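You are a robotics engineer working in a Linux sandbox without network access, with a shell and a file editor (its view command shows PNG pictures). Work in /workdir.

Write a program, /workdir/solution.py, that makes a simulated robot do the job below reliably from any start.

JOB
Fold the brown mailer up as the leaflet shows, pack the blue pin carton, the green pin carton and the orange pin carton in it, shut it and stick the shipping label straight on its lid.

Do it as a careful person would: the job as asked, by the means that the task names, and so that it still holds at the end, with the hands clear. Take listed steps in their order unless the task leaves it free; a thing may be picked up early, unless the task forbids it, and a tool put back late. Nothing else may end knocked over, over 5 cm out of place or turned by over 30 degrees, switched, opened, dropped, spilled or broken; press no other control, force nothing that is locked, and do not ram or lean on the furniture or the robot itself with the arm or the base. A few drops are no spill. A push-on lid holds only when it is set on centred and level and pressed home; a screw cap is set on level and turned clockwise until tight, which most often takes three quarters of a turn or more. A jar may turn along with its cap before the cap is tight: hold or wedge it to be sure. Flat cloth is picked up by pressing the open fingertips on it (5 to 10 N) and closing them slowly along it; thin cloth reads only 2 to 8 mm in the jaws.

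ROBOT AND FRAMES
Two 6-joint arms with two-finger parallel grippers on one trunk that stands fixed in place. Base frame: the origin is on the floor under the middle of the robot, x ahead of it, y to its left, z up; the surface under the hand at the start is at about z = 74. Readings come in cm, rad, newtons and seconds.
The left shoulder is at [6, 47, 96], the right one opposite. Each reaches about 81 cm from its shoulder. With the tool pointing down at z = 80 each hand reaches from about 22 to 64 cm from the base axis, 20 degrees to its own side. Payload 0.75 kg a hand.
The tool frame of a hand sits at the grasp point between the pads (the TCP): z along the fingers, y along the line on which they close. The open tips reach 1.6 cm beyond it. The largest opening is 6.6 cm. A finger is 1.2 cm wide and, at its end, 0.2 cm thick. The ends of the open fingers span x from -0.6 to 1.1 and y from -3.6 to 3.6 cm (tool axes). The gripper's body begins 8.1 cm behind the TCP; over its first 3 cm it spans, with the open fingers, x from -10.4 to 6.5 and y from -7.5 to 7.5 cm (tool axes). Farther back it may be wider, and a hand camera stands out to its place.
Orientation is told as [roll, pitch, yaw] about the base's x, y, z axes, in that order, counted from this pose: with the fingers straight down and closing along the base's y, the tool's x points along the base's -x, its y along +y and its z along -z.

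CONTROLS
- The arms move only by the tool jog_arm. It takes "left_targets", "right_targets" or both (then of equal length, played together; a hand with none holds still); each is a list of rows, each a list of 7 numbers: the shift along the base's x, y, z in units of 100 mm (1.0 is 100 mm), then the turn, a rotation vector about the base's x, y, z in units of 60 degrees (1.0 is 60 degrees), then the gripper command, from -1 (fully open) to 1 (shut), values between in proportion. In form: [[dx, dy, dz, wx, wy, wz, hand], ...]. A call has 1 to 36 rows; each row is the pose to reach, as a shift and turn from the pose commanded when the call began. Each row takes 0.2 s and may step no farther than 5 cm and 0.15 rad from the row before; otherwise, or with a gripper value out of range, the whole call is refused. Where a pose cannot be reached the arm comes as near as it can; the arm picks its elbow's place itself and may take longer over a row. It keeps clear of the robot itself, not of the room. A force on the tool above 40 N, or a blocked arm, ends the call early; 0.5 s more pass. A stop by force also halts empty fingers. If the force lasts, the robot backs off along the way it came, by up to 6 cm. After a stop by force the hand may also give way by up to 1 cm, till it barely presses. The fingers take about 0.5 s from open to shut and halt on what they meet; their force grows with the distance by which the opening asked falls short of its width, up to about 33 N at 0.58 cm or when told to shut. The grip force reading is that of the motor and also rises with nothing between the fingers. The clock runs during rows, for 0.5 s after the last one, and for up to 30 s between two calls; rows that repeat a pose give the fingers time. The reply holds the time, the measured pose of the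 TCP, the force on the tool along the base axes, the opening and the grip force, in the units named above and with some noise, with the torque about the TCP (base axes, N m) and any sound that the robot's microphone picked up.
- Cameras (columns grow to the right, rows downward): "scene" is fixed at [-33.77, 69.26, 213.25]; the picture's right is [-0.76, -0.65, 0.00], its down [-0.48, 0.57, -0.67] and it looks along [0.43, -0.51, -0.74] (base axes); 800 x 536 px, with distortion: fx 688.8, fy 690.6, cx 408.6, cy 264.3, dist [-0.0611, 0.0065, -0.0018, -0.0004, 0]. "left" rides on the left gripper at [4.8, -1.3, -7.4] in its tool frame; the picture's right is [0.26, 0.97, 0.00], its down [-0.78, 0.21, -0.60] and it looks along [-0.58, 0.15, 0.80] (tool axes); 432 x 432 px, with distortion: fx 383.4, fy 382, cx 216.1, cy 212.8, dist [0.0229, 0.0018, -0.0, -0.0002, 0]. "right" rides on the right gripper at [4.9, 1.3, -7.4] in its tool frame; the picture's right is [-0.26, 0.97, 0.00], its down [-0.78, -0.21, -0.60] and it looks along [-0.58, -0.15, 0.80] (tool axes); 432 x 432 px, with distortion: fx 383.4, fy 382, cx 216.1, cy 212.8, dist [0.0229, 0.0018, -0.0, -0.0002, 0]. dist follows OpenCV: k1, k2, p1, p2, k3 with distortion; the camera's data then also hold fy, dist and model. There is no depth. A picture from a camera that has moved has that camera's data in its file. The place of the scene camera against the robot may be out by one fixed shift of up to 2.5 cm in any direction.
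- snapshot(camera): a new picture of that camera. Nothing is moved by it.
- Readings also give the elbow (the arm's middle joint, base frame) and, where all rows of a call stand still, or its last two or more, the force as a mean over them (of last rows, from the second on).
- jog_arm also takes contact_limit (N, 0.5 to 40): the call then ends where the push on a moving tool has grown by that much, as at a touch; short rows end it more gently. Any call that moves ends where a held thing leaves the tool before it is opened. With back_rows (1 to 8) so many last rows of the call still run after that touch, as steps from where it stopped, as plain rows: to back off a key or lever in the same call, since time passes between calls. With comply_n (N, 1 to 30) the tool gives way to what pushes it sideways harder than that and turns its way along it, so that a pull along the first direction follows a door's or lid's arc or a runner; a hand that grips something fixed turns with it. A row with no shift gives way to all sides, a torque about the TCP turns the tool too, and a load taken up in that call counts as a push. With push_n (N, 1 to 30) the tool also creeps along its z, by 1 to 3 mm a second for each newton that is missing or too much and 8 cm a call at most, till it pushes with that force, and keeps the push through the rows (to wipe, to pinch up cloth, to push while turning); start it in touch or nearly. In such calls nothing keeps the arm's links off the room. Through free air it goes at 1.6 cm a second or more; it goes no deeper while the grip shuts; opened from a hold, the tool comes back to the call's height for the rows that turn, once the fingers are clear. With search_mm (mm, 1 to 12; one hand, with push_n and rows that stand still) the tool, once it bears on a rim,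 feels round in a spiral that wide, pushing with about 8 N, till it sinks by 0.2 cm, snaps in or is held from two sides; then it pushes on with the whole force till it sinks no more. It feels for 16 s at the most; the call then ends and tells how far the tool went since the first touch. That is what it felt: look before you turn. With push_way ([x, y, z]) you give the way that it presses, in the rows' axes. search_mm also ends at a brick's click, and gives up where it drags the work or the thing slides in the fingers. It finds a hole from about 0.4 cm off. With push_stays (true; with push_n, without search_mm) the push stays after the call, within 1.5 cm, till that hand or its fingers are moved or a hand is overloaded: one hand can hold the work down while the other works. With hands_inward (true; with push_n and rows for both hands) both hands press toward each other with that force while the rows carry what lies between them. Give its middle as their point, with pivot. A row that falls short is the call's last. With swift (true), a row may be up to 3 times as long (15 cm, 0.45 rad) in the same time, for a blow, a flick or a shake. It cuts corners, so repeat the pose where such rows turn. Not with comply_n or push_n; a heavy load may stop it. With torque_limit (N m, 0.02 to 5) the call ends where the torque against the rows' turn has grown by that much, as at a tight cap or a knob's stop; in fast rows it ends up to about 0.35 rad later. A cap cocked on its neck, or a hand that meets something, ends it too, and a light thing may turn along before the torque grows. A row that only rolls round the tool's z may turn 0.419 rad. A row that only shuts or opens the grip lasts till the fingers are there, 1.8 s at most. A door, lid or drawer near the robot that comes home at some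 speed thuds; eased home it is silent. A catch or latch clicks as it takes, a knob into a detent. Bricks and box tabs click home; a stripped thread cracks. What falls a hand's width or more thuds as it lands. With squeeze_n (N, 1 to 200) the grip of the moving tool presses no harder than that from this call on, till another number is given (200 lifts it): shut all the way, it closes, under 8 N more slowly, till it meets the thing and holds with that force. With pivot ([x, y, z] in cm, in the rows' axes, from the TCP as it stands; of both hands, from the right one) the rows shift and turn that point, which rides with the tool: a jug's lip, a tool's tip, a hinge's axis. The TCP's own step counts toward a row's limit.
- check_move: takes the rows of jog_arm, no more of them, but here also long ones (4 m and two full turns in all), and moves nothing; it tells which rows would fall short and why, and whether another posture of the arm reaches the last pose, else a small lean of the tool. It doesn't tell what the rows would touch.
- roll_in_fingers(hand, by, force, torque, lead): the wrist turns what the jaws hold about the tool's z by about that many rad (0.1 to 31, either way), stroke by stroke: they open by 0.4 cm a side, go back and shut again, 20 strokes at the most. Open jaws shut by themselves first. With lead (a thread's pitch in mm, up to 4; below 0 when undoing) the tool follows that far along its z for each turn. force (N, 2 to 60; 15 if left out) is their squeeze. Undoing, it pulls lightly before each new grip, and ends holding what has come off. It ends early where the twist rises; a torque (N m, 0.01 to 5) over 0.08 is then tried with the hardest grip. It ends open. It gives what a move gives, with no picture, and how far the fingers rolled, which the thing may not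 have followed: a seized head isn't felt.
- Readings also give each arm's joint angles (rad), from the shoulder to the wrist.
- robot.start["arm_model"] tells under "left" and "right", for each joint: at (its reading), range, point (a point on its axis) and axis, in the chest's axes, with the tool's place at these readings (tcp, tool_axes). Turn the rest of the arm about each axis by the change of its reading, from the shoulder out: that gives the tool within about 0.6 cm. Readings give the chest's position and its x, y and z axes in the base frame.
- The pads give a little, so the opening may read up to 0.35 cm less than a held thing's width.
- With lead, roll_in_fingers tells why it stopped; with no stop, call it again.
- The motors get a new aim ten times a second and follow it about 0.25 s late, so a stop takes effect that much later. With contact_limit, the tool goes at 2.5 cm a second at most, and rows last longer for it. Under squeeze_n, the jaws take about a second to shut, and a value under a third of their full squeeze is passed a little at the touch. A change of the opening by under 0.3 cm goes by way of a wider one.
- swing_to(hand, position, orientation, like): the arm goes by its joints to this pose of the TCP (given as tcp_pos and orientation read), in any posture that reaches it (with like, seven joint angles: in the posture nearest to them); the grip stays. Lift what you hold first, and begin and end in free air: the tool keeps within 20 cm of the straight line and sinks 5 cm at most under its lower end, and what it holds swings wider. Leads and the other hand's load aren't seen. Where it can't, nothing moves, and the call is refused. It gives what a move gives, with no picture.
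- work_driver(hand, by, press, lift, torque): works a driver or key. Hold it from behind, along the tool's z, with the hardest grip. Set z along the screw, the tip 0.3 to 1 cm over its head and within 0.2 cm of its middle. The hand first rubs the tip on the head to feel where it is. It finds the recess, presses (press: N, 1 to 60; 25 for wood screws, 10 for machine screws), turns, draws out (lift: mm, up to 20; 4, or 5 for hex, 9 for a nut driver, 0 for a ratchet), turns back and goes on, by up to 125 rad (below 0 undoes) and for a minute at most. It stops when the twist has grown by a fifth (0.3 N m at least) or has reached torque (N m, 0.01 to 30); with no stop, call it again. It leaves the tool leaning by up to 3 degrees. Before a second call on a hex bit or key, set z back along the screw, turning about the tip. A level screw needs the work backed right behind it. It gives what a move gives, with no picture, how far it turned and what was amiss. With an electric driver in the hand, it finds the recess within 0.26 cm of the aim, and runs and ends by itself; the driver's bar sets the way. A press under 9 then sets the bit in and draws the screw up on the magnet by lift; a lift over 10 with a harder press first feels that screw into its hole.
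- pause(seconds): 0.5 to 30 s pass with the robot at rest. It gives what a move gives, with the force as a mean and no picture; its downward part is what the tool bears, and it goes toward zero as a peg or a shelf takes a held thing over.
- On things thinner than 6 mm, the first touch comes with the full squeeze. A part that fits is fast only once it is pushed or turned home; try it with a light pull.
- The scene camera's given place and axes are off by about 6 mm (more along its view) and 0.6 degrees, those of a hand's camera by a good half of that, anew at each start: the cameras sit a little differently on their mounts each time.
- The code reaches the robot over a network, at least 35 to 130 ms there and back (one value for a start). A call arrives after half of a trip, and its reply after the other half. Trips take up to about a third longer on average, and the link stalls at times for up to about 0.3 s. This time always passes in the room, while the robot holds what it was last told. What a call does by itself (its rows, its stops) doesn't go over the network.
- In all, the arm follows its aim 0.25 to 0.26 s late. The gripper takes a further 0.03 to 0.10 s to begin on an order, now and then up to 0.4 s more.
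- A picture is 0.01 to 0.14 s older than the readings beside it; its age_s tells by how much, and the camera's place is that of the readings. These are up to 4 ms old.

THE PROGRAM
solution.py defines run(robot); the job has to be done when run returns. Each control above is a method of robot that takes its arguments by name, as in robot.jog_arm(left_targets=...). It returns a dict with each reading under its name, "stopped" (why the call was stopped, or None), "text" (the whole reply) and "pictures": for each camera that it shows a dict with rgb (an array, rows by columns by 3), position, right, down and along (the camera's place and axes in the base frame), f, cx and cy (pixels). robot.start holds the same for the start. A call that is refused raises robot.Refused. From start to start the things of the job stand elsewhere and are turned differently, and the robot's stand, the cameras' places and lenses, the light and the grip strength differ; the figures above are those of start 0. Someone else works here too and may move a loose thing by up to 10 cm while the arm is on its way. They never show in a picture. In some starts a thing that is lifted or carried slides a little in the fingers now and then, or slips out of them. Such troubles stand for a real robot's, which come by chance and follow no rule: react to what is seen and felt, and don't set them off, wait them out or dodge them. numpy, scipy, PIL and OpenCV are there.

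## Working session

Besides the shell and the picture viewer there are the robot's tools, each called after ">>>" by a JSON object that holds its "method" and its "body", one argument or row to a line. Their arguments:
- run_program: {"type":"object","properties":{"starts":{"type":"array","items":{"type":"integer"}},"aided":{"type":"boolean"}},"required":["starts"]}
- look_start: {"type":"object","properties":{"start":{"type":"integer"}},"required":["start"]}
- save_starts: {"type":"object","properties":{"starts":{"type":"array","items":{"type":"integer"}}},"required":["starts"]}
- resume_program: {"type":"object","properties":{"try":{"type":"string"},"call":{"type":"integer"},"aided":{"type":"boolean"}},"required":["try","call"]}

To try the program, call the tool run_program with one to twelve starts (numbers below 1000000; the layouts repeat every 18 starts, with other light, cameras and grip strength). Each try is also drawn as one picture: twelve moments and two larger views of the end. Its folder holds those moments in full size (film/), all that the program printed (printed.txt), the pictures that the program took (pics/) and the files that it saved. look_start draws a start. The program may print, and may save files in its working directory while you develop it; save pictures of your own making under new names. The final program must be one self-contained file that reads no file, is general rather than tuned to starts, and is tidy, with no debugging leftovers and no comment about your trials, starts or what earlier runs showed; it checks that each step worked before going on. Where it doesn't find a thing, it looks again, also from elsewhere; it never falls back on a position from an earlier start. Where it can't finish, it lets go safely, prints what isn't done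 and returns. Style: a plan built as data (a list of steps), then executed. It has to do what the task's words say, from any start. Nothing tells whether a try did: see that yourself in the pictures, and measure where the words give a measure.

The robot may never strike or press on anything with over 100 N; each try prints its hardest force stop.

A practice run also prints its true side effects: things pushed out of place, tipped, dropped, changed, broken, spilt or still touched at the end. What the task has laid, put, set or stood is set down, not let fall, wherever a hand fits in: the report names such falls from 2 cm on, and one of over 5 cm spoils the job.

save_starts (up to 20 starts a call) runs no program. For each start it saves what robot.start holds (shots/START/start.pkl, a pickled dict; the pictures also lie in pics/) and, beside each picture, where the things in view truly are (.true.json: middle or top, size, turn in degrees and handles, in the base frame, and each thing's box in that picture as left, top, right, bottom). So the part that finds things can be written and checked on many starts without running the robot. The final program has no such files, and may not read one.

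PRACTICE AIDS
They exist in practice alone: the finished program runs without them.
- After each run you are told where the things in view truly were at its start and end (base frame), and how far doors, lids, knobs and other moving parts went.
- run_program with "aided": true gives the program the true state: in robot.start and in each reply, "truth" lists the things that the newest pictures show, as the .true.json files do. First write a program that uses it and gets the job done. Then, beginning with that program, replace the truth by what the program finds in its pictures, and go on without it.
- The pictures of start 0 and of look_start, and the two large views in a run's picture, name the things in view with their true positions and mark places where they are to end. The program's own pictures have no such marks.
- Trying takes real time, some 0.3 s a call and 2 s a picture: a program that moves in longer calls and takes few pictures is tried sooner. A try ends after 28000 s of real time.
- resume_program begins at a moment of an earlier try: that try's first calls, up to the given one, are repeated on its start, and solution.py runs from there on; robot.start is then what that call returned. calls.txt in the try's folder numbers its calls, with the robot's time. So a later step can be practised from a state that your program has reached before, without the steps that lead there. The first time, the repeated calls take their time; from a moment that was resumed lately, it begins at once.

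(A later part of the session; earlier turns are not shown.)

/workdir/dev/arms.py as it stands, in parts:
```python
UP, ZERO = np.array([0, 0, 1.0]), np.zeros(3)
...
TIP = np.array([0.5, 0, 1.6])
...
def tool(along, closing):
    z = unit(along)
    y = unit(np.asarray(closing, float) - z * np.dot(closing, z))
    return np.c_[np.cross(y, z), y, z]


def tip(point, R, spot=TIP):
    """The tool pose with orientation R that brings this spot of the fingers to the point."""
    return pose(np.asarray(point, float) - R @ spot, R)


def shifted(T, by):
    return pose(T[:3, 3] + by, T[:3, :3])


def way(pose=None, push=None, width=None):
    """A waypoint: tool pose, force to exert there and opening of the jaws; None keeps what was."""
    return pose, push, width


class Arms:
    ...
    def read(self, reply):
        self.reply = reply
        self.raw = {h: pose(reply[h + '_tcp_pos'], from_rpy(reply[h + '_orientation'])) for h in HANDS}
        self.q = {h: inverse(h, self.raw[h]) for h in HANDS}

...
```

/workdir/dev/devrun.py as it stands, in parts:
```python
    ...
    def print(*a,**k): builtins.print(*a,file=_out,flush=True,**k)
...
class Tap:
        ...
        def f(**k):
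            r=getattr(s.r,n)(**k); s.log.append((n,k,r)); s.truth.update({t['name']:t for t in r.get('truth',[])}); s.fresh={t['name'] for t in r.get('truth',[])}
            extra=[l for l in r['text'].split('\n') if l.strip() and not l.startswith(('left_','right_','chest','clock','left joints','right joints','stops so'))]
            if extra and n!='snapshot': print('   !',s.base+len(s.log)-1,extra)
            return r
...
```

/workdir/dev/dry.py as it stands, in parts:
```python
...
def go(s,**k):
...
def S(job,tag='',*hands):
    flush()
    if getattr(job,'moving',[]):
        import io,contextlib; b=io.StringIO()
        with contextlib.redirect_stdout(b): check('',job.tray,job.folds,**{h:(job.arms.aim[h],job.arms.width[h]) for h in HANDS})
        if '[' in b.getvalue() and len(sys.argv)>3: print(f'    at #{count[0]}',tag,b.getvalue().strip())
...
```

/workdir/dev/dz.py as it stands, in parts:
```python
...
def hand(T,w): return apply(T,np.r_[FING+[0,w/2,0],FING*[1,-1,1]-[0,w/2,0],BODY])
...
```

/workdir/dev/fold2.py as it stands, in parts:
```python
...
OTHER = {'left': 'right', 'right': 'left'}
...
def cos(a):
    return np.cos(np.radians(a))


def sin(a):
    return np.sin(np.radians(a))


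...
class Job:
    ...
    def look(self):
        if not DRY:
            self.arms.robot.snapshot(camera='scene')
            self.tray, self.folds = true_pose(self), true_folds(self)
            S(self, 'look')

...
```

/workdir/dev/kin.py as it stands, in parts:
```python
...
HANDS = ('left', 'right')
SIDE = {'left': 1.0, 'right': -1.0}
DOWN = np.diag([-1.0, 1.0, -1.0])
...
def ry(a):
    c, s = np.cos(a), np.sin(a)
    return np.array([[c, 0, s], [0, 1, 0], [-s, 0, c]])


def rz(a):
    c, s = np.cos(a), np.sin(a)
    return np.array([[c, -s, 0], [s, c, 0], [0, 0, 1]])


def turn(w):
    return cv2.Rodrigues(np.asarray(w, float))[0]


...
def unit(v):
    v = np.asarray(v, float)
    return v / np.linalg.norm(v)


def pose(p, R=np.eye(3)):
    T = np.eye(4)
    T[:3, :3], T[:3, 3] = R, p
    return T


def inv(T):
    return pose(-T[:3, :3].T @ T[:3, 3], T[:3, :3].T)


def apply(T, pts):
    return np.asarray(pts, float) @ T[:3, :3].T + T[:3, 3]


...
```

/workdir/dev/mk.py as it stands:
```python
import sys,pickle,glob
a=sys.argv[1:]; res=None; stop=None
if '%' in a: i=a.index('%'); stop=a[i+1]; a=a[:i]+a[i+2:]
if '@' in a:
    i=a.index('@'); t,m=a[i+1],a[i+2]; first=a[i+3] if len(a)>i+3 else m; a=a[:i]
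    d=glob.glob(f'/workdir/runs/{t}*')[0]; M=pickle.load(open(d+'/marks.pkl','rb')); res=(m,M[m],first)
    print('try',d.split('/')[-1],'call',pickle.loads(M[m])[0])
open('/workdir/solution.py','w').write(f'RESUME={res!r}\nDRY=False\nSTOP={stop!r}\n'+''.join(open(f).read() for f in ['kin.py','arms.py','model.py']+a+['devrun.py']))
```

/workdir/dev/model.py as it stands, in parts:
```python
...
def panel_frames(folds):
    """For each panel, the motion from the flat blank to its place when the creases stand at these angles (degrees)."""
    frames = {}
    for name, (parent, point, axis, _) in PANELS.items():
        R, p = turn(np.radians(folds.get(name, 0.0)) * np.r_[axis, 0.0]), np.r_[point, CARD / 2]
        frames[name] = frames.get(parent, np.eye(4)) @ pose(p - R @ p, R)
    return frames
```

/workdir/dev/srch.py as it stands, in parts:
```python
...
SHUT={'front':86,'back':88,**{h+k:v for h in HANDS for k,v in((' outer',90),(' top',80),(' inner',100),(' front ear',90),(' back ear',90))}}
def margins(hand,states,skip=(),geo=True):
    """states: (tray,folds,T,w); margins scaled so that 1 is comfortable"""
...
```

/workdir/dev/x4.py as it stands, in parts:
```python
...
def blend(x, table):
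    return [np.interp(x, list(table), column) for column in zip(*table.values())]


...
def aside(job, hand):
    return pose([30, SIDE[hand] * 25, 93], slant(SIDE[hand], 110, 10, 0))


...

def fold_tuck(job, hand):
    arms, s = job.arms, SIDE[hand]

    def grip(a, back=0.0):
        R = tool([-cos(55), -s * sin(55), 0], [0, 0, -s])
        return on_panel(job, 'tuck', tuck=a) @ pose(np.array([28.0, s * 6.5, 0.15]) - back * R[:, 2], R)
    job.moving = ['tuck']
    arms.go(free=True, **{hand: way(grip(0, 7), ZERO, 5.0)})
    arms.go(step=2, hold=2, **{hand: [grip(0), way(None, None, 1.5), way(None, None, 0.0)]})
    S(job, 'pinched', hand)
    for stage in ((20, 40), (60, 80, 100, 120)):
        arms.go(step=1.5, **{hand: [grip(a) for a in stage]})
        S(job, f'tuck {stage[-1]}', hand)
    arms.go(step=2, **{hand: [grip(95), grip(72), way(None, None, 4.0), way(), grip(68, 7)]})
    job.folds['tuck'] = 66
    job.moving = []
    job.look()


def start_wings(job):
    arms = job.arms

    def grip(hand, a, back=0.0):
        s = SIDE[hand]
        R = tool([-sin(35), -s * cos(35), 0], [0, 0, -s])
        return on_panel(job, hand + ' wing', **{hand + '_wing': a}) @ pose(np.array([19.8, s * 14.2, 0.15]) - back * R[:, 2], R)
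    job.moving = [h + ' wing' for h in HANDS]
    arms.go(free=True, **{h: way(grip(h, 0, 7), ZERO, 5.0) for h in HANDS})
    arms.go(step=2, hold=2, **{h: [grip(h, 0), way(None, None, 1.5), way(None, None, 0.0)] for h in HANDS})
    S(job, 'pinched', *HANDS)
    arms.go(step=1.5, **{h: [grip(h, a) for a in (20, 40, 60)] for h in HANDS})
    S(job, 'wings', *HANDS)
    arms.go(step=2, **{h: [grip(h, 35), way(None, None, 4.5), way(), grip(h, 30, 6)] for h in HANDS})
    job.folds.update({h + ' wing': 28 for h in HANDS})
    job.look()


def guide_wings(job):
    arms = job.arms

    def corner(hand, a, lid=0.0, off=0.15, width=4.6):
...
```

>>> {"method": "resume_program", "body": {
  "try": "062_start7",
  "call": 136,
  "aided": true
}}

```text
start 7: the program ran to its end; ended at 373 s after 76 calls; force stops 0; side effects: none; picture: runs/063_start7/film.png
truly, at the start (base frame, cm): brown mailer middle [34.5, -1.0, 74.1], turned -88.0 degrees; blue pin carton middle [51.0, 28.6, 74.8], turned -180.0 degrees; brown mailer inside top [34.9, -1.0, 74.3], turned -88.0 degrees; green pin carton middle [52.8, 21.8, 74.8], turned -9.0 degrees; orange pin carton middle [55.2, 35.8, 74.8], turned -17.0 degrees; shipping label middle [43.1, -52.7, 81.5], turned -108.0 degrees; brown mailer right outer wall middle [35.1, -15.5, 74.1], turned to -0.0 degrees (shut 90.0, open 0.0); brown mailer left inner wall middle [33.7, 21.4, 74.1], turned to 0.0 degrees (shut 90.0, open 0.0); brown mailer right front ear middle [25.8, -14.4, 74.1], turned to -0.0 degrees (shut 90.0, open 0.0); brown mailer left wall top middle [33.8, 17.5, 74.1], turned to 0.0 degrees (shut 90.0, open 0.0); brown mailer right wall top middle [35.2, -19.5, 74.1], turned to 0.0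 degrees (shut 90.0, open 0.0); brown mailer front wall middle [25.2, -1.4, 74.1], turned to -0.0 degrees (shut 90.0, open 0.0); brown mailer right back ear middle [44.2, -13.7, 74.1], turned to 0.0 degrees (shut 90.0, open 0.0); brown mailer left outer wall middle [34.0, 13.5, 74.1], turned to -0.0 degrees (shut 90.0, open 0.0); brown mailer back wall middle [43.8, -0.7, 74.1], turned to -0.0 degrees (shut 90.0, open 0.0); brown mailer left back ear middle [43.2, 12.3, 74.1], turned to 0.0 degrees (shut 90.0, open 0.0)
truly, at the end (base frame, cm): brown mailer middle [38.3, 2.9, 74.1], turned -89.0 degrees; blue pin carton middle [36.9, 2.1, 76.7], turned -90.0 degrees; green pin carton middle [37.2, 2.0, 78.3], turned 91.0 degrees; orange pin carton middle [36.7, 2.1, 75.1], turned -91.0 degrees; shipping label middle [43.1, -52.7, 81.5], turned -108.0 degrees; brown mailer left wall top middle [38.2, 13.4, 81.5], turned to 80.0 degrees (shut 90.0, open 0.0); brown mailer left front ear middle [34.6, 13.3, 78.0], turned to 89.9 degrees (shut 90.0, open 0.0); brown mailer front wall middle [32.2, 2.8, 77.7], turned to 82.5 degrees (shut 90.0, open 0.0); brown mailer left outer wall middle [38.2, 13.7, 77.8], turned to 89.7 degrees (shut 90.0, open 0.0); brown mailer lid middle [44.5, 2.9, 86.9], turned to -1.2 degrees (shut 90.0, open 0.0); brown mailer left lid wing middle [44.5, 15.3, 86.9], turned to -0.9 degrees (shut 90.0, open 0.0); brown mailer back wall middle [44.1, 2.9, 77.8], turned to 87.9 degrees (shut 90.0, open 0.0); brown mailer tuck flap middle [45.0, 2.9, 95.7], turned to 0.3 degrees (shut 90.0, open 0.0); brown mailer right front ear middle [34.8, -7.7, 78.0], turned to 89.9 degrees (shut 90.0, open 0.0); brown mailer right inner wall middle [38.4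, -7.3, 78.0], turned to 100.8 degrees (shut 90.0, open 0.0); brown mailer right outer wall middle [38.4, -8.0, 77.8], turned to 89.7 degrees (shut 90.0, open 0.0)
truly, parts that move: brown mailer right outer wall turns from 90 (shut) to 0 (open) degrees: -0 at the start, -0 to 90.3 on the way, 89.7 at the end; brown mailer left inner wall turns from 90 (shut) to 0 (open) degrees: 0 at the start, 0 to 138.4 on the way, 99.2 at the end; brown mailer right front ear turns from 90 (shut) to 0 (open) degrees: -0 at the start, -0 to 90 on the way, 89.9 at the end; brown mailer left wall top turns from 90 (shut) to 0 (open) degrees: 0 at the start, -3.5 to 81 on the way, 80 at the end; brown mailer right wall top turns from 90 (shut) to 0 (open) degrees: 0 at the start, 0 to 91.2 on the way, 78.5 at the end; brown mailer front wall turns from 90 (shut) to 0 (open) degrees: -0 at the start, -0 to 89 on the way, 82.5 at the end; brown mailer right back ear turns from 90 (shut) to 0 (open) degrees: 0 at the start, 0 to 90 on the way, 89.5 at the end; brown mailer left outer wall turns from 90 (shut) to 0 (open) degrees: -0 at the start, -0 to 90.4 on the way, 89.7 at the end
```

```bash
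cd /workdir; cat $(ls -d runs/* | tail -1)/out.txt | cut -c1-200
```

```text
== ear_left_back call 136 t 231.2
[139] ear 75 l: e[ 0.    0.29 -0.44] F[ 0.  2. -2.] w0.0 | [41.3, -1.2, 74.2] y3 t0 front=88 back~88 Li=29 Lbe=78 Ro=90 Rt=79 Ri=100 Rfe=90 Rbe~90
[140] ear 168 l: e[-0.21  0.1  -0.21] F[-3.  3.  2.] w0.0 | [41.3, -1.3, 74.1] y3 t0 front=88 back=88 Li~29 Lbe=167 Ro=90 Rt=79 Ri=100 Rfe=90 Rbe=90
[144] look | [41.3, -1.3, 74.1] y3 t0 front=88 back~88 Li=29 Lbe=92 Ro=90 Rt=79 Ri=100 Rfe=90 Rbe=90
== ear_left_front call 144 t 249.2
[147] ear 75 l: e[-0.29  0.13 -0.26] F[-5.  4.  2.] w0.0 | [41.3, -1.3, 74.1] y3 t0 front=88 back~88 Li=29 Lfe=81 Lbe=92 Ro=90 Rt=79 Ri=100 Rfe=90 Rbe~90
[148] ear 168 l: e[1.15 0.69 0.03] F[ 5.  2. -1.] w0.0 | [41.3, -1.2, 74.2] y3 t0 front=88 back~88 Li~29 Lfe=155 Lbe=92 Ro=90 Rt=79 Ri=100 Rfe=90 Rbe=90
[152] look | [41.3, -1.2, 74.2] y3 t0 front=88 back=88 Li=29 Lfe=86 Lbe~92 Ro=90 Rt=79 Ri=100 Rfe=90 Rbe=90
== raise_side_left call 152 t 262.3
[154] pinched l: e[-0.11  0.1  -0.24] F[-3.  5.  2.] w0.21 | [41.3, -1.2, 74.1] y3 t0 front=88 back=88 Lo=5 Lt=8 Li=52 Lfe=86 Lbe~92 Ro=90 Rt=79 Ri=100 Rfe=90 Rbe=90
[155] raised l: e[-0.41  0.62 -1.01] F[-3.  5. -5.] w0.21 | [41.4, -1.3, 74.6] y3 t4 front=89 back~88 Lo=84 Lt=-4 Li=3 Lfe=89 Lbe~92 Ro=90 Rt=79 Ri=101 Rfe=90 Rbe=90
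[157] look | [41.4, -1.3, 74.1] y2 t0 front=86 back=88 Lo~84 Li=22 Lfe=86 Lbe~92 Ro=90 Rt=79 Ri=101 Rfe=90 Rbe=90
== push_lid_left call 157 t 272.6
[160] look | [41.4, -1.3, 74.1] y2 t0 front=86 back=91 Lo~84 Li~22 Lfe~86 Lbe~92 Ro=90 Rt=79 Ri=101 Rfe=90 Rbe=90
== square_front_right call 160 t 280.4
[162] look | [41.4, -1.3, 74.1] y2 t0 front=86 back=91 Lo~84 Li~22 Lfe~86 Lbe~92 Ro=90 Rt=79 Ri=101 Rfe=90 Rbe=90
== roll_side_left call 162 t 281.6
[164] near l: e[ 0.2   1.29 -1.19] F[ 0.  7. -5.] w6.43 r: e[-0.1  -0.09 -0.16] F[ 0. -0. 24.] w0.25 | [41.6, -1.4, 74.2] y2 t0 front=86 back~91 Lo=90 Li=22 Lfe=91 Lbe=92 Ro=90 Rt=79 Ri=101 Rfe=90 Rbe
[165] bend 65 l: e[ 0.55  0.46 -0.09] F[-2.  6.  3.] w5.75 r: e[ 0.07 -0.25 -0.18] F[ 0.  0. 22.] w0.27 | [42.0, -1.8, 74.1] y0 t0 front=86 back~91 Lo=90 Li=53 Lfe=92 Lbe=94 Ro=90 Rt=79 Ri=101 Rfe=90 
[166] bend 95 l: e[ 0.31  0.31 -0.04] F[-3.  5.  3.] w5.42 r: e[ 0.07 -0.25 -0.18] F[ 1. -0. 22.] w0.27 | [42.0, -1.8, 74.1] y0 t0 front=86 back~91 Lo=90 Li=86 Lfe=91 Lbe=93 Ro=90 Rt=79 Ri=101 Rfe=90 
[167] bend 130 l: e[0.05 0.15 0.15] F[-4.  6.  5.] w3.74 r: e[ 0.08 -0.27 -0.19] F[-0.  0. 24.] w0.27 | [42.0, -1.8, 74.1] y-1 t0 front=86 back~91 Lo=90 Li=120 Lfe=91 Lbe=92 Ro=90 Rt=79 Ri=101 Rfe=90 
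[168] bend 160 l: e[-0.29 -0.06  0.06] F[-5.  8.  6.] w2.08 r: e[ 0.12 -0.29 -0.19] F[ 1.  1. 23.] w0.29 | [42.1, -1.9, 74.1] y-1 t0 front=86 back~91 Lo=90 Li=138 Lfe=90 Lbe=90 Ro=90 Rt=79 Ri=101 Rfe=
== close_side_left call 168 t 291.8
[170] dragged l: e[-1.31  0.03 -1.12] F[-7.  5. 27.] w0.84 | [42.1, -1.9, 74.1] y-1 t0 front=86 back~91 Lo=90 Li=120 Lfe=90 Lbe=90 Ro=90 Rt=79 Ri=101 Rfe=90 Rbe=90
== press_ridge_left call 171 t 298.4
[173] bear (62, 0.3, 30, 1.0) [-0.25  0.04 -1.01] l: e[-0.25  0.04 -1.01] F[ 3.  8. 26.] w4.81 | [41.9, -1.8, 74.1] y0 t0 front=86 back~91 Lo=88 Li=75 Lfe=89 Lbe=89 Ro=90 Rt=79 Ri=101 Rfe=90 Rbe=90
[174] bear (57, 0.3, 33, 1.0) [-0.3  -0.08 -1.48] l: e[-0.05 -0.11 -0.47] F[ 4.  6. 21.] w4.41 | [41.9, -1.8, 74.1] y0 t0 front=86 back~91 Lo=89 Li=64 Lfe=89 Lbe=90 Ro=90 Rt=79 Ri=101 Rfe=90 Rbe=90
[175] bear (52, 0.2, 33, 1.0) [-0.31 -0.09 -1.81] l: e[-0.01 -0.02 -0.33] F[ 2.  7. 24.] w4.05 | [41.9, -1.8, 74.1] y0 t0 front=86 back~91 Lo=89 Li=65 Lfe=89 Lbe=90 Ro=90 Rt=79 Ri=101 Rfe=90 Rbe=90
[176] bear (47, 0.1, 32, 1.0) [-0.36 -0.09 -2.2 ] l: e[-0.04  0.01 -0.39] F[ 3.  4. 19.] w3.76 | [41.9, -1.8, 74.1] y0 t0 front=86 back~91 Lo=89 Li=65 Lfe=89 Lbe=90 Ro=90 Rt=79 Ri=101 Rfe=90 Rbe=90
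== lock_side_left call 176 t 309.7
   ! 177 ['stopped in row 9 (left hand): the held thing left the tool; the commanded pose is now the measured one']
[179] squeezed l: e[-0.56  0.29 -0.3 ] F[-6.  7.  4.] w0.88 | [41.8, -1.7, 74.1] y1 t0 front=86 back~91 Lo=90 Li=109 Lfe=90 Lbe=90 Ro=90 Rt=79 Ri=101 Rfe=90 Rbe~90
   ! 180 ['heard: click, click']
[180] bear (6, -2, 24, 3.2) [-0.44  0.31 -0.46] l: e[-0.44  0.31 -0.46] F[-5.  2. 27.] w0.99 | [41.8, -1.7, 74.1] y1 t0 front=86 back~91 Lo=90 Li=99 Lfe=90 Lbe=90 Ro=90 Rt=79 Ri=101 Rfe=90 Rbe~90
[183] look | [41.8, -1.7, 74.1] y1 t0 front=86 back=91 Lo~90 Lt=81 Li~99 Lfe=90 Lbe~90 Ro=90 Rt=79 Ri=101 Rfe=90 Rbe=90
== shift_tray_right_38_3_0 call 183 t 321.7
[185] look | [38.5, 2.7, 74.3] y1 t1 front=86 back=91 Lo~90 Lt=81 Li~99 Lfe=90 Lbe~90 Ro=90 Rt=79 Ri=101 Rfe=90 Rbe=90
== release_right call 185 t 324.3
[188] look | [38.4, 2.7, 74.1] y0 t0 front~86 back~91 Lo=90 Lt=81 Li~99 Lfe=90 Lbe~90 Ro=90 Rt=79 Ri=101 Rfe=90 Rbe=90
== pack_orange_0 call 188 t 328.3
[189] look | [38.4, 2.7, 74.1] y0 t0 front~86 back~91 Lo=90 Lt=81 Li~99 Lfe=90 Lbe~90 Ro=90 Rt=79 Ri=101 Rfe=90 Rbe=90
[191] held l: e[ 0.12  0.25 -0.2 ] F[1. 1. 6.] w3.0 | [38.4, 2.7, 74.1] y0 t0 front=86 back=91 Lo~90 Lt~81 Li~99 Lfe~90 Lbe~90 Ro=90 Rt=79 Ri=101 Rfe=90 Rbe=90
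[193] over l: e[-0.01  0.04 -0.22] F[-1.  2. -4.] w3.0 | [38.5, 2.8, 74.3] y0 t2 front=86 back=91 Lo~90 Lt=81 Li~99 Lfe=90 Lbe~90 Ro=90 Rt=79 Ri=101 Rfe=90 Rbe=90
[194] down l: e[-0.26  0.23 -0.26] F[-0.  1.  5.] w3.0 | [38.7, 2.8, 74.1] y0 t0 front=84 back=91 Lo=90 Lt=81 Li~99 Lfe=90 Lbe~90 Ro=90 Rt=79 Ri=101 Rfe=90 Rbe=90
[196] look | [38.3, 2.9, 74.1] y1 t0 front=82 back=88 Lo=90 Lt=80 Li~99 Lfe=90 Lbe~90 Ro~90 Rt=78 Ri~101 Rfe=90 Rbe~90
[('blue pin carton', array([-3.2, 45.3,  0.8]), -90.0, 0), ('green pin carton', array([-11.1,  45.2,   0.8]), 90.0, 0), ('orange pin carton', array([-1.6, -0.8,  1.1]), -91.0, 0)]
== pack_blue_1 call 196 t 343.5
[197] look | [38.3, 2.9, 74.1] y1 t0 front=82 back=88 Lo=90 Lt=80 Li~99 Lfe=90 Lbe~90 Ro~90 Rt=78 Ri~101 Rfe=90 Rbe~90
[199] held l: e[ 0.2   0.35 -0.25] F[1. 2. 9.] w2.98 | [38.3, 2.9, 74.1] y1 t0 front=82 back=88 Lo~90 Lt~80 Li~99 Lfe~90 Lbe~90 Ro=90 Rt=78 Ri=101 Rfe=90 Rbe=90
[201] over l: e[-0.08  0.05 -0.24] F[-2.  3. -4.] w2.98 | [38.3, 2.9, 74.1] y1 t0 front=82 back=88 Lo=90 Lt=80 Li~99 Lfe=90 Lbe~90 Ro=90 Rt=78 Ri=101 Rfe=90 Rbe~90
[202] down l: e[-0.17  0.23 -0.36] F[-0.  0.  3.] w2.98 | [38.3, 2.9, 74.1] y1 t0 front=82 back=88 Lo=90 Lt=80 Li~99 Lfe=90 Lbe~90 Ro=90 Rt=78 Ri=101 Rfe=90 Rbe=90
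[204] look | [38.3, 2.9, 74.1] y1 t0 front=82 back=88 Lo=90 Lt=80 Li~99 Lfe=90 Lbe~90 Ro~90 Rt=78 Ri=101 Rfe=90 Rbe~90
[('blue pin carton', array([-1.4, -0.8,  2.7]), -90.0, 0), ('green pin carton', array([-11.1,  45.2,   0.8]), 90.0, 0), ('orange pin carton', array([-1.6, -0.8,  1.1]), -91.0, 0)]
== pack_green_2 call 204 t 358.6
[205] look | [38.3, 2.9, 74.1] y1 t0 front=82 back=88 Lo=90 Lt=80 Li~99 Lfe=90 Lbe~90 Ro~90 Rt=78 Ri=101 Rfe=90 Rbe~90
[207] held l: e[ 0.11  0.14 -0.24] F[ 3.  1. 11.] w2.98 | [38.3, 2.9, 74.1] y1 t0 front=82 back=88 Lo~90 Lt~80 Li~99 Lfe=90 Lbe~90 Ro=90 Rt=78 Ri=101 Rfe=90 Rbe=90
[209] over l: e[-0.17 -0.06 -0.07] F[-4.  4. -2.] w2.96 | [38.3, 2.9, 74.1] y1 t0 front=82 back=88 Lo~90 Lt=80 Li~99 Lfe=90 Lbe~90 Ro=90 Rt=78 Ri=101 Rfe=90 Rbe=90
[210] down l: e[ 0.08 -0.05 -0.2 ] F[-0.  0. 10.] w2.98 | [38.3, 2.9, 74.1] y1 t0 front=82 back=88 Lo=90 Lt=80 Li~99 Lfe=90 Lbe~90 Ro=90 Rt=78 Ri=101 Rfe=90 Rbe=90
[212] look | [38.3, 2.9, 74.1] y1 t0 front=82 back=88 Lo=90 Lt=80 Li~99 Lfe=90 Lbe~90 Ro~90 Rt=78 Ri=101 Rfe=90 Rbe~90
[('blue pin carton', array([-1.4, -0.8,  2.7]), -90.0, 0), ('green pin carton', array([-1.1, -0.9,  4.3]), 91.0, 0), ('orange pin carton', array([-1.6, -0.8,  1.1]), -91.0, 0)]
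== fold_tuck_left call 212 t 373.2
```

View /workdir/runs/063_start7/film.png

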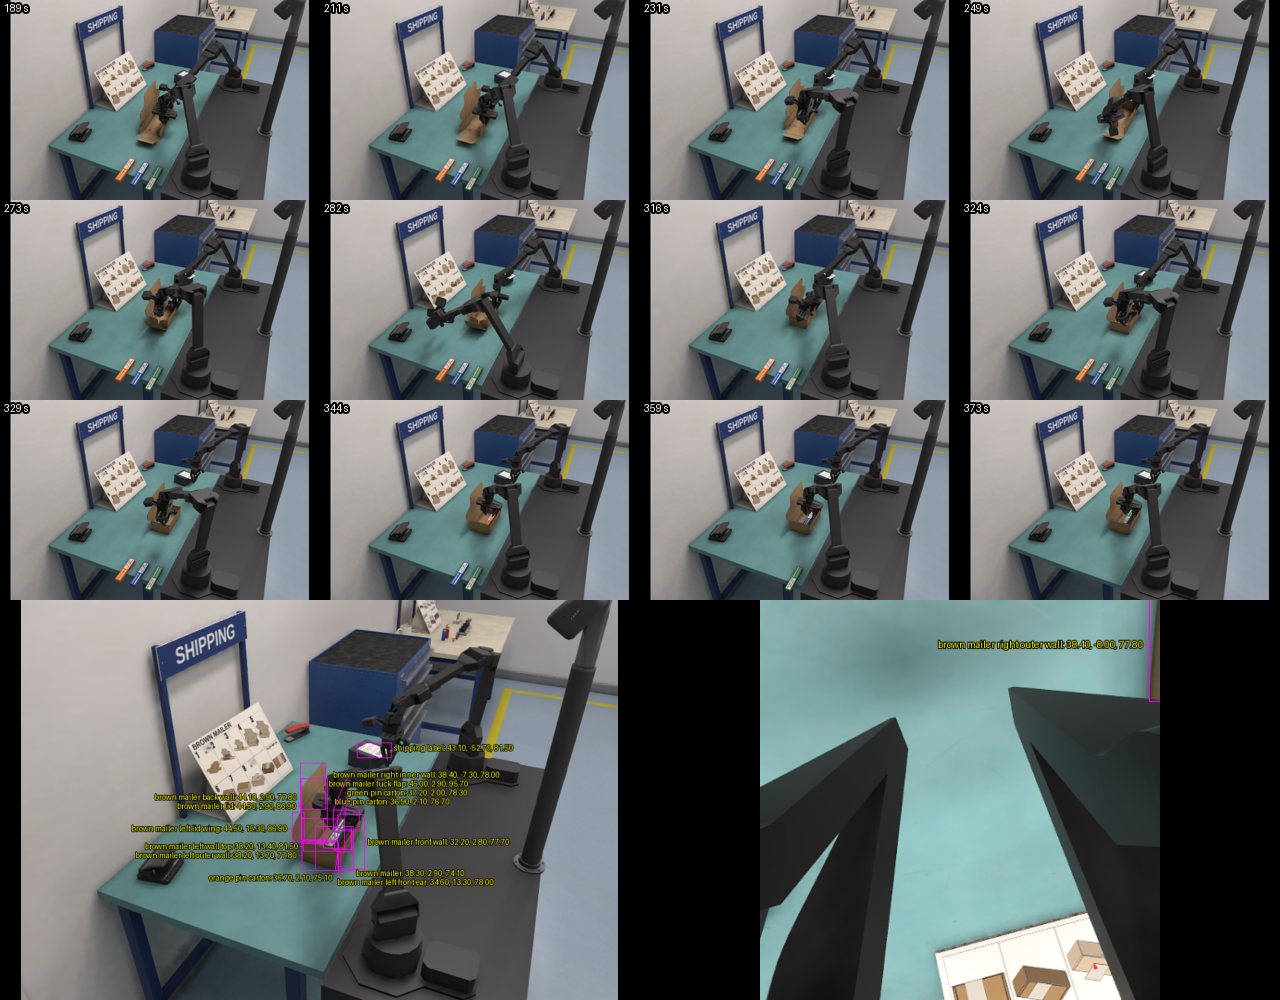

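```bash
cd /workdir/dev; cat s2.py; ls /workdir/runs/063_start7 /workdir/runs/063_start7/film; cat x1.py | head -60
```

```text
exec(open('srch.py').read())
def tuck():
    for x,y,lam,fl in itertools.product((32,36,40),(-4,2,8),(0,15,30,45,60,75,90),(1,-1)):
        B=pose([x,y,74]); st=[]
        for a in (0,30,60,90,115):
            f={**SHUT,'tuck':a}; R=tool([-cos(lam),-sin(lam),0],[0,0,fl])
            st.append((B,f,B@panel_frames(f)['tuck']@pose([28,8.0 if lam>50 else 6,0.15],R),0.3))
        yield (x,y,lam,fl),margins('left',st,('tuck',))
print('tuck'); best(tuck())
def wing():
    for x,e,fl in itertools.product((30,33,36,39),(0,15,30,45,60,75),(1,-1)):
        B=pose([x,0,74]); st=[]
        for a in (0,20,40,60):
            f={**SHUT,'tuck':62,'left wing':a}; R=tool([-sin(e),-cos(e),0],[0,0,fl])
            st.append((B,f,B@panel_frames(f)['left wing']@pose([19.8,14.4,0.15],R),0.3))
        yield (x,e,fl),margins('left',st,('left wing',))
print('wing'); best(wing())
def vee():
    for x,e,dg,fl in itertools.product((30,33,36,39),(0,15,30,45,60),(15,25,37,50),(1,-1)):
        B=pose([x,0,74]); st=[]
        for a,lid,w in ((28,0,5.4),(70,0,5.4),(108,0,5.4),(108,25,4.1),(108,52,4.1)):
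            f={**SHUT,'tuck':62,'left wing':a,'lid':lid}
            R=tool([-sin(e),-cos(dg)*cos(e),sin(dg)*cos(e)],[0,fl*sin(dg),fl*cos(dg)])
            p=[21,9.7+3*cos(a)+0.15*sin(a),0.15+3*sin(a)-0.15*cos(a)]
            st.append((B,f,B@panel_frames(f)['lid']@tip(p,R,TIP+[0,fl*w/2,0]),w))
        yield (x,e,dg,fl),margins('left',st,('left wing','lid'))
print('vee'); best(vee(),10)
/workdir/runs/063_start7:
calls.txt
film
film.png
log.pkl
marks.pkl
out.txt
pics
printed.txt
solution.py

/workdir/runs/063_start7/film:
00_189s.png
01_211s.png
02_231s.png
03_249s.png
04_273s.png
05_282s.png
06_316s.png
07_324s.png
08_329s.png
09_344s.png
10_359s.png
11_373s.png


def ear_finger(job, hand, wall, a, up=0.0, h=3.2):
    s, w = SIDE[hand], 1 if wall == 'back' else -1
    frame = panel_frames(job.folds)[wall]
    point = apply(frame, [w * (5.65 + h), s * (10.49 + 4.2 * cos(a) + 0.6 * sin(a)), 0.15 + 4.2 * sin(a) - 0.6 * cos(a)]) + up * UP
    if wall == 'front':
        return job.aimed(point, leaning(s * 85, 20), s * U)
    azimuth, lean, roll = (np.interp(a, (10, 50, 95, 150), k) for k in ((95, 105, 150, 182), (48, 36, 24, 31), (-15, -30, -45, -40)))
    along = leaning(s * azimuth, lean)
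    return job.aimed(point, along, turn(along * np.radians(s * roll)) @ np.cross(UP, along))


def ear(job, hand, wall):
    arms, s = job.arms, SIDE[hand]
    job.look()
    name = f'{hand} {wall} ear'
    start = ear_finger(job, hand, wall, -15 if wall == 'back' else -28)
    outside = shifted(start, job.toward([0, s * 4, 3.5]))
    arms.go(free=True, **{hand: [way(job.aimed([-12, s * 20, 12], leaning(s * 100, 15), V), ZERO, 0.0)] * (wall == 'back') + [shifted(outside, job.toward([-3, s * 3, 4])), outside]})
    arms.go(step=2, **{hand: start})
    job.moving = [name]
    for stage in ((5, 15), (30, 45), (65, 85, 105), (125, 145, 165)):
        arms.go(step=1.3, **{hand: [ear_finger(job, hand, wall, a) for a in stage]})
        job.folds[name] = stage[-1]
        S(job, f'ear {stage[-1]}', hand)
        if stage[-1] == 45 and not DRY:
            arms.robot.snapshot(camera='scene')
    arms.pause(1)
    arms.go(step=1.5, **{hand: [ear_finger(job, hand, wall, 130), ear_finger(job, hand, wall, 100, 2)]})
    job.folds[name] = 88
    arms.go(**{hand: shifted(arms.aim[hand], job.toward([-3 * (wall == 'back'), s * 6, 6]))})
    job.moving = []


def push_lid(job):
    arms = job.arms
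    job.look()

    def finger(a, off=0.8, v=7.0):
        return job.aimed([5.65 + 20 * cos(a) + off * sin(a), v, 0.15 + 20 * sin(a) - off * cos(a)], leaning(92, 72), U)
    arms.go(free=True, left=finger(52, v=24))
    job.moving = ['back', 'lid', 'tuck']
    arms.go(left=[finger(52), finger(70), finger(93), finger(93), finger(65), finger(65, v=24)])
    job.folds['back'] = 78
    job.moving = []


def wall_grip(job, hand, a=90, r=5.0, v=6.5):
    s = SIDE[hand]
    normal = np.array([sin(a), 0, cos(a)])
    R = turn(normal * np.radians(-s * 20)) @ tool([cos(a), 0, -sin(a)], -s * normal)
    return job.tray @ pose([-5.65 - r * cos(a), s * v, 0.15 + r * sin(a)], R)


def hold_front(job, hand):
    arms, s = job.arms, SIDE[hand]
    job.look()
    job.moving = ['front']
    arms.go(**{hand: [way(None, ZERO), shifted(arms.aim[hand], job.toward([-2, s * 2, 4])), shifted(arms.aim[hand], job.toward([-5, s * 6, 11]))]})
```

```bash
cd /workdir/dev; cat > x7.py <<'EOF'


def mirror(hand, T):
    """A pose laid out for the left hand, as it is for this hand."""
    M = np.diag([1, SIDE[hand], 1, 1])
    return M @ T @ M


def on_panel(job, name, **folds):
    return job.tray @ panel_frames({**job.folds, **{k.replace('_', ' '): v for k, v in folds.items()}})[name]


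TUCK = [60, 28.0, 8.0]


def tuck_grip(job, lid, a, back=0.0):
    lam, u, v = TUCK
    R = tool([-cos(lam), -sin(lam), 0], UP)
    return on_panel(job, 'tuck', lid=lid, tuck=a) @ pose(np.array([u, v, 0.15]) - back * R[:, 2], R)


WING = [60, 19.8, 14.4]


def wing_grip(job, hand, a, back=0.0):
    e, u, v = WING
    R = tool([-sin(e), -cos(e), 0], -UP)
    return on_panel(job, hand + ' wing', **{hand + '_wing': a}) @ mirror(hand, pose(np.array([u, v, 0.15]) - back * R[:, 2], R))


VEE = [15, 15, 20.5, 15, 20, 15, 20]


def wing_vee(job, hand, a, lid=0.0, clear=0.0, off=0.15, r=3.3):
    """One fingertip on the wing, which is bent in so far, and the other one behind the lid."""
    e, dg = blend(a + lid, {30: VEE[:2], 110: VEE[3:5], 160: VEE[5:7]})
    R = tool([-sin(e), -cos(dg) * cos(e), sin(dg) * cos(e)], [0, sin(dg), cos(dg)])
    point = np.array([VEE[2], 9.7 + r * cos(a) + off * sin(a), 0.15 + r * sin(a) - off * cos(a)])
    width = np.clip((point[2] + clear) / R[2, 1], 0, 6.6)
    return way(on_panel(job, 'lid', lid=lid) @ mirror(hand, tip(point, R, TIP + [0, width / 2, 0])), None, width)


CAP = [25, 25, 0.0, 1, 3.5, 4.0]


def tuck_vee(job, hand, lid, a, off=0.0, r1=None, r2=None):
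    """One fingertip on the lid and the other one on the tuck flap."""
    lean = np.interp(lid + a, (100, 180), CAP[:2])
    A = apply(inv(job.tray) @ on_panel(job, 'lid', lid=lid), [23.88 - (r1 or CAP[4]), CAP[2], -off])
    B = apply(inv(job.tray) @ on_panel(job, 'tuck', lid=lid, tuck=a), [23.88 + (r2 or CAP[5]), CAP[2], -off])
    y = unit(B - A) * np.sign(CAP[3])
    z = turn(y * np.radians(lean) * np.sign(CAP[3])) @ np.cross(unit(B - A), V)
    return way(job.tray @ mirror(hand, tip((A + B) / 2, tool(z * -np.sign(z[2]), y))), None, min(np.linalg.norm(B - A), 6.6))
EOF
cat > o6.py <<'EOF'
import sys,time
exec(open('/workdir/dev/srch.py').read()); exec(open('/workdir/dev/x7.py').read())
class J: pass
job=J(); rng=np.random.default_rng(0)
TR=[pose([float(sys.argv[1])+dx,float(sys.argv[2])+dy,74]) for dx,dy in((1,-1),(-1,1))]
def score(M): v=np.array(list(M.values())); return v.min()-0.05*np.sum(np.maximum(1.5-v,0))
def tuck():
    st=[]
    for B in TR:
        job.tray=B; job.folds=dict(SHUT)
        st.append([(B,{**SHUT,'lid':l,'tuck':a},tuck_grip(job,l,a),0.3) for l,a in((40,0),(0,0),(0,45),(0,85),(0,120))])
    return [margins('left',s,('tuck',),geo=i==0) for i,s in enumerate(st)]
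def wing():
    st=[]
    for B in TR:
        B=shifted(B,[0,-2*float(sys.argv[2]),0]) if B is TR[0] else B
        job.tray=B; job.folds={**SHUT,'tuck':64}
        st.append([(B,{**job.folds,'left wing':a},wing_grip(job,'left',a),0.3) for a in(0,30,60)])
    return [margins('left',s,('left wing',),geo=i==0) for i,s in enumerate(st)]
def vee():
    st=[]
    for B in TR:
        B=shifted(B,[0,-2*float(sys.argv[2]),0]) if B is TR[0] else B
        job.tray=B; job.folds={**SHUT,'tuck':64}
        st.append([(B,{**job.folds,'left wing':a,'lid':l},*wing_vee(job,'left',a,l,c)[::2]) for a,l,c in((25,0,2),(65,0,1),(110,0,0),(110,25,0),(110,52,0))])
    return [margins('left',s,('left wing','lid'),geo=i==0) for i,s in enumerate(st)]
def cap():
    st=[]
    for B in TR:
        job.tray=B; job.folds={**SHUT,'left wing':90,'right wing':90}
        st.append([(B,{**job.folds,'tuck':a,'lid':l},*tuck_vee(job,'left',l,a)[::2]) for l,a in((35,66),(42,90),(48,122),(62,122))])
    return [margins('left',s,('tuck','lid'),geo=i==0) for i,s in enumerate(st)]
def merge(Ms):
    o={}
    for M in Ms:
        for k,v in M.items(): o[k]=min(o.get(k,9),v)
    return o
def opt(f,P,sig,lo,hi,T=14):
    M=merge(f()); c=score(M); t=time.time()
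    while time.time()-t<T:
        old=list(P); P[:]=np.clip(np.array(P)+rng.normal(size=len(P))*sig*rng.choice([0.4,1,2]),lo,hi); N=merge(f()); d=score(N)
        if d>c: c,M=d,N
        else: P[:]=old
    print(f.__name__,np.round(P,1),{k:round(float(v),2) for k,v in M.items() if v<1.3},flush=True)
opt(tuck,TUCK,[8,0.4,0.4],[0,26.5,6.5],[100,28.3,8.0])
opt(wing,WING,[8,0.5,0.3],[0,18.5,13],[90,20.5,14.6])
opt(vee,VEE,[6,4,0.4,6,4,6,4],[-10,10,19,-10,12,-10,12],[60,45,21.3,60,45,60,45],20)
for fl in(1,-1):
    CAP[:]=[25,25,0,fl,3.5,4]; opt(cap,CAP,[6,6,1,0,0.3,0.3],[-50,-50,0,fl,2.5,3.5],[50,50,4,fl,4,4.5],8)
EOF
(python3 o6.py 38 2 > a.txt 2>&1 &  python3 o6.py 35 1 > b.txt 2>&1; wait); cat a.txt b.txt
```

```text
tuck [64.7 28.3  8. ] {'left wing': 1.3}
wing [68.3 18.5 14.6] {'sing': 1.23, 'tuck': 1.23}
vee [33.  12.3 20.1 21.2 12.  19.4 19.6] {}
cap [30.6 20.   2.1  1.   4.   3.5] {'sing': 0.54, 'lim': 0.53}
cap [43.4  0.1  4.  -1.   3.5  3.7] {}
tuck [66.2 28.3  8. ] {'lim': 1.17, 'left wing': 1.17}
wing [68.6 18.5 14.6] {'sing': 1.22, 'tuck': 1.21}
vee [34.5 16.  19.7 20.8 12.3 17.6 33.7] {}
cap [25.4 19.5  4.   1.   2.5  4.5] {'sing': 0.79, 'jump': -1.0}
cap [34.2  1.2  3.3 -1.   3.4  3.7] {}
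```

```bash
cd /workdir/dev; python3 - <<'EOF'
s=open('x7.py').read()
s=s.replace('[60, 28.0, 8.0]','[65, 28.2, 8.0]').replace('[60, 19.8, 14.4]','[68, 18.8, 14.5]').replace('[15, 15, 20.5, 15, 20, 15, 20]','[33, 14, 20, 21, 13, 19, 22]').replace('[25, 25, 0.0, 1, 3.5, 4.0]','[38, 0, 3.0, -1, 3.5, 3.8]')
s+='''

def fold_tuck(job, hand):
    arms = job.arms
    job.moving = ['tuck', 'lid']
    arms.go(free=True, left=[way(shifted(tuck_grip(job, 0, 0, 7), [-4, 4, 0]), ZERO, 5.0), tuck_grip(job, 0, 0, 7)])
    arms.go(step=2, hold=2, left=[tuck_grip(job, 0, 0), way(None, None, 1.5), way(None, None, 0.0)])
    S(job, 'pinched', hand)
    arms.go(step=1.5, left=[way(tuck_grip(job, b, 0), -5 * UP) for b in (15, 30, 45)])
    S(job, 'lid', hand)
    arms.go(step=2, left=[tuck_grip(job, b, 0) for b in (25, 5, -8)])
    S(job, 'lid back', hand)
    for stage in ((20, 40), (60, 80, 100, 120)):
        arms.go(step=1.5, left=[way(tuck_grip(job, -3, a), ZERO) for a in stage])
        S(job, f'tuck {stage[-1]}', hand)
    arms.go(step=2, left=[tuck_grip(job, -3, 95), tuck_grip(job, -3, 72), way(None, None, 4.0), way(), tuck_grip(job, 0, 68, 7)])
    job.folds['tuck'] = 66
    job.moving = []
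    job.look()


def start_wings(job):
    arms = job.arms
    job.moving = [h + ' wing' for h in HANDS]
    arms.go(free=True, **{h: [way(shifted(wing_grip(job, h, 0, 6), [0, SIDE[h] * 8, 2]), ZERO, 5.0), shifted(wing_grip(job, h, 0, 1), [0, SIDE[h] * 5, 1])] for h in HANDS})
    arms.go(step=2, hold=2, **{h: [wing_grip(job, h, 0), way(None, None, 1.5), way(None, None, 0.0)] for h in HANDS})
    S(job, 'pinched', *HANDS)
    arms.go(step=1.5, **{h: [wing_grip(job, h, a) for a in (20, 40, 60)] for h in HANDS})
    S(job, 'wings', *HANDS)
    arms.go(step=2, **{h: [wing_grip(job, h, 35), way(None, None, 4.5), way(), shifted(wing_grip(job, h, 30, 1), [-2, SIDE[h] * 5, 1])] for h in HANDS})
    job.folds.update({h + ' wing': 28 for h in HANDS})
    job.look()


def guide_wings(job):
    arms = job.arms
    job.moving = ['lid']
    now = job.folds.get('lid', 0)
    arms.go(free=True, **{h: wing_vee(job, h, -15, now, 3, 0.5, 9) for h in HANDS})
    arms.go(step=1.5, **{h: [wing_vee(job, h, -5, now, 3, 0.8, 4)] + [wing_vee(job, h, a, now, c) for a, c in ((30, 2), (65, 1.5), (90, 1), (110, 0.3))] for h in HANDS})
    job.folds.update({h + ' wing': 105 for h in HANDS})
    S(job, 'in', *HANDS)
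    for stage in ((12, 25), (38, 52)):
        arms.go(step=1.2, **{h: [wing_vee(job, h, 110, b) for b in stage] for h in HANDS})
        job.folds['lid'] = stage[-1]
        S(job, f'lid {stage[-1]}', *HANDS)
    arms.go(step=1.5, **{h: [wing_vee(job, h, 95, 42, 1.0), wing_vee(job, h, 80, 36, 2.5, 3), wing_vee(job, h, 60, 32, 2.5, 7)] for h in HANDS})
    job.folds['lid'] = 30
    job.folds.update({h + ' wing': 88 for h in HANDS})
    job.look()


def shut_lid(job, hand):
    arms = job.arms

    def on_lid(lid, off=0.0, force=0.0):
        R = ry(-np.radians(12)) @ rz(np.pi / 2) @ DOWN
        return way(job.tray @ mirror(hand, tip(apply(inv(job.tray) @ on_panel(job, 'lid', lid=lid), [22.3, CAP[2], -off]), R, TIP + [0, 0.5, 0])), -force * UP, 1.0)
    job.moving = ['lid']
    now = job.folds['lid']
    arms.go(free=True, **{hand: way(shifted(tuck_vee(job, hand, now, 64, 0.8)[0], [0, SIDE[hand] * 4, 6]), ZERO, 6.6), OTHER[hand]: aside(job, OTHER[hand])})
    arms.go(step=1.5, **{hand: [tuck_vee(job, hand, now, 64, 0.8), tuck_vee(job, hand, 38, 70), tuck_vee(job, hand, 42, 90), tuck_vee(job, hand, 46, 122)]})
    job.folds.update(lid=46, tuck=120)
    S(job, 'tuck bent', hand)
    arms.go(step=1, **{hand: [tuck_vee(job, hand, 55, 122), tuck_vee(job, hand, 63, 120)]})
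    job.folds.update(lid=63)
    S(job, 'tuck in', hand)
    arms.go(step=1, **{hand: [tuck_vee(job, hand, 68, 105, r2=2.0), tuck_vee(job, hand, 73, 98, 0.2, r2=0.2)]})
    job.folds.update(lid=73, tuck=100)
    S(job, 'lower', hand)
    arms.go(step=0.6, hold=2, **{hand: [on_lid(78), on_lid(90, force=5), on_lid(92, force=16)]})
    job.folds.update(lid=90, tuck=90)
    S(job, 'shut', hand)
    arms.go(step=1, **{hand: [on_lid(90), on_lid(90, 7)]})
    arms.go(free=True, **{hand: aside(job, hand)})
    job.look()


PLAN = PLAN[:-4] + [(fold_tuck, 'left'), (start_wings,), (guide_wings,), (shut_lid, 'left')]
'''
open('x7.py','w').write(s)
EOF
python3 dry.py fold2.py,x1.py,x4.py,x7.py 3 | sed -n '/== fold_tuck/,$p'; python3 mk.py fold2.py x1.py x4.py x7.py @ 063 fold_tuck_left
```

```text
== fold_tuck ('left',) 298 # 139
== start_wings () 317 # 146
== guide_wings () 328 # 150
== shut_lid ('left',) 339 # 155
end 360.8999999999999
try 063_start7 call 212
```

>>> {"method": "resume_program", "body": {
  "try": "063_start7",
  "call": 212,
  "aided": true
}}

```text
start 7: the program ran to its end; ended at 441 s after 27 calls; force stops 0; side effects: none; picture: runs/064_start7/film.png
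truly, at the start (base frame, cm): brown mailer middle [34.5, -1.0, 74.1], turned -88.0 degrees; blue pin carton middle [51.0, 28.6, 74.8], turned -180.0 degrees; brown mailer inside top [34.9, -1.0, 74.3], turned -88.0 degrees; green pin carton middle [52.8, 21.8, 74.8], turned -9.0 degrees; orange pin carton middle [55.2, 35.8, 74.8], turned -17.0 degrees; shipping label middle [43.1, -52.7, 81.5], turned -108.0 degrees; brown mailer right outer wall middle [35.1, -15.5, 74.1], turned to -0.0 degrees (shut 90.0, open 0.0); brown mailer left inner wall middle [33.7, 21.4, 74.1], turned to 0.0 degrees (shut 90.0, open 0.0); brown mailer right front ear middle [25.8, -14.4, 74.1], turned to -0.0 degrees (shut 90.0, open 0.0); brown mailer left wall top middle [33.8, 17.5, 74.1], turned to 0.0 degrees (shut 90.0, open 0.0); brown mailer right wall top middle [35.2, -19.5, 74.1], turned to 0.0 degrees (shut 90.0, open 0.0); brown mailer front wall middle [25.2, -1.4, 74.1], turned to -0.0 degrees (shut 90.0, open 0.0); brown mailer right back ear middle [44.2, -13.7, 74.1], turned to 0.0 degrees (shut 90.0, open 0.0); brown mailer left outer wall middle [34.0, 13.5, 74.1], turned to -0.0 degrees (shut 90.0, open 0.0); brown mailer back wall middle [43.8, -0.7, 74.1], turned to -0.0 degrees (shut 90.0, open 0.0); brown mailer left back ear middle [43.2, 12.3, 74.1], turned to 0.0 degrees (shut 90.0, open 0.0)
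truly, at the end (base frame, cm): brown mailer middle [39.5, 2.3, 74.1], turned -95.0 degrees; orange pin carton middle [37.5, 1.8, 75.1], turned -94.0 degrees; shipping label middle [43.1, -52.7, 81.5], turned -108.0 degrees; brown mailer left wall top middle [40.3, 12.8, 81.5], turned to 81.7 degrees (shut 90.0, open 0.0); brown mailer left front ear middle [36.8, 13.1, 77.9], turned to 89.9 degrees (shut 90.0, open 0.0); brown mailer left outer wall middle [40.4, 13.1, 77.8], turned to 89.7 degrees (shut 90.0, open 0.0); brown mailer left inner wall middle [40.3, 12.4, 78.0], turned to 97.7 degrees (shut 90.0, open 0.0); brown mailer right wall top middle [38.6, -8.2, 81.5], turned to 81.0 degrees (shut 90.0, open 0.0); brown mailer right outer wall middle [38.6, -8.5, 77.8], turned to 89.7 degrees (shut 90.0, open 0.0); brown mailer right inner wall middle [38.6, -7.8, 78.0], turned to 98.4 degrees (shut 90.0, open 0.0); brown mailer front wall middle [33.4, 2.8, 77.7], turned to 82.8 degrees (shut 90.0, open 0.0); brown mailer lid middle [39.5, 2.3, 81.2], turned to 91.4 degrees (shut 90.0, open 0.0); brown mailer tuck flap middle [34.1, 2.8, 77.7], turned to 88.1 degrees (shut 90.0, open 0.0); brown mailer back wall middle [45.0, 1.8, 77.8], turned to 91.0 degrees (shut 90.0, open 0.0); label feeder middle [45.6, -53.5, 77.7], turned -108.0 degrees
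truly, parts that move: brown mailer right outer wall turns from 90 (shut) to 0 (open) degrees: -0 at the start, -0 to 89.7 on the way, 89.7 at the end; brown mailer left inner wall turns from 90 (shut) to 0 (open) degrees: 0 at the start, 0 to 138.4 on the way, 97.7 at the end; brown mailer right front ear turns from 90 (shut) to 0 (open) degrees: -0 at the start, -0 to 89.9 on the way, 89.9 at the end; brown mailer left wall top turns from 90 (shut) to 0 (open) degrees: 0 at the start, -3.5 to 97.8 on the way, 81.7 at the end; brown mailer right wall top turns from 90 (shut) to 0 (open) degrees: 0 at the start, 0 to 81.8 on the way, 81 at the end; brown mailer front wall turns from 90 (shut) to 0 (open) degrees: -0 at the start, -0 to 89 on the way, 82.8 at the end; brown mailer right back ear turns from 90 (shut) to 0 (open) degrees: 0 at the start, 0 to 0 on the way, 0 at the end; brown mailer left outer wall turns from 90 (shut) to 0 (open) degrees: -0 at the start, -0 to 90.4 on the way, 89.7 at the end
```

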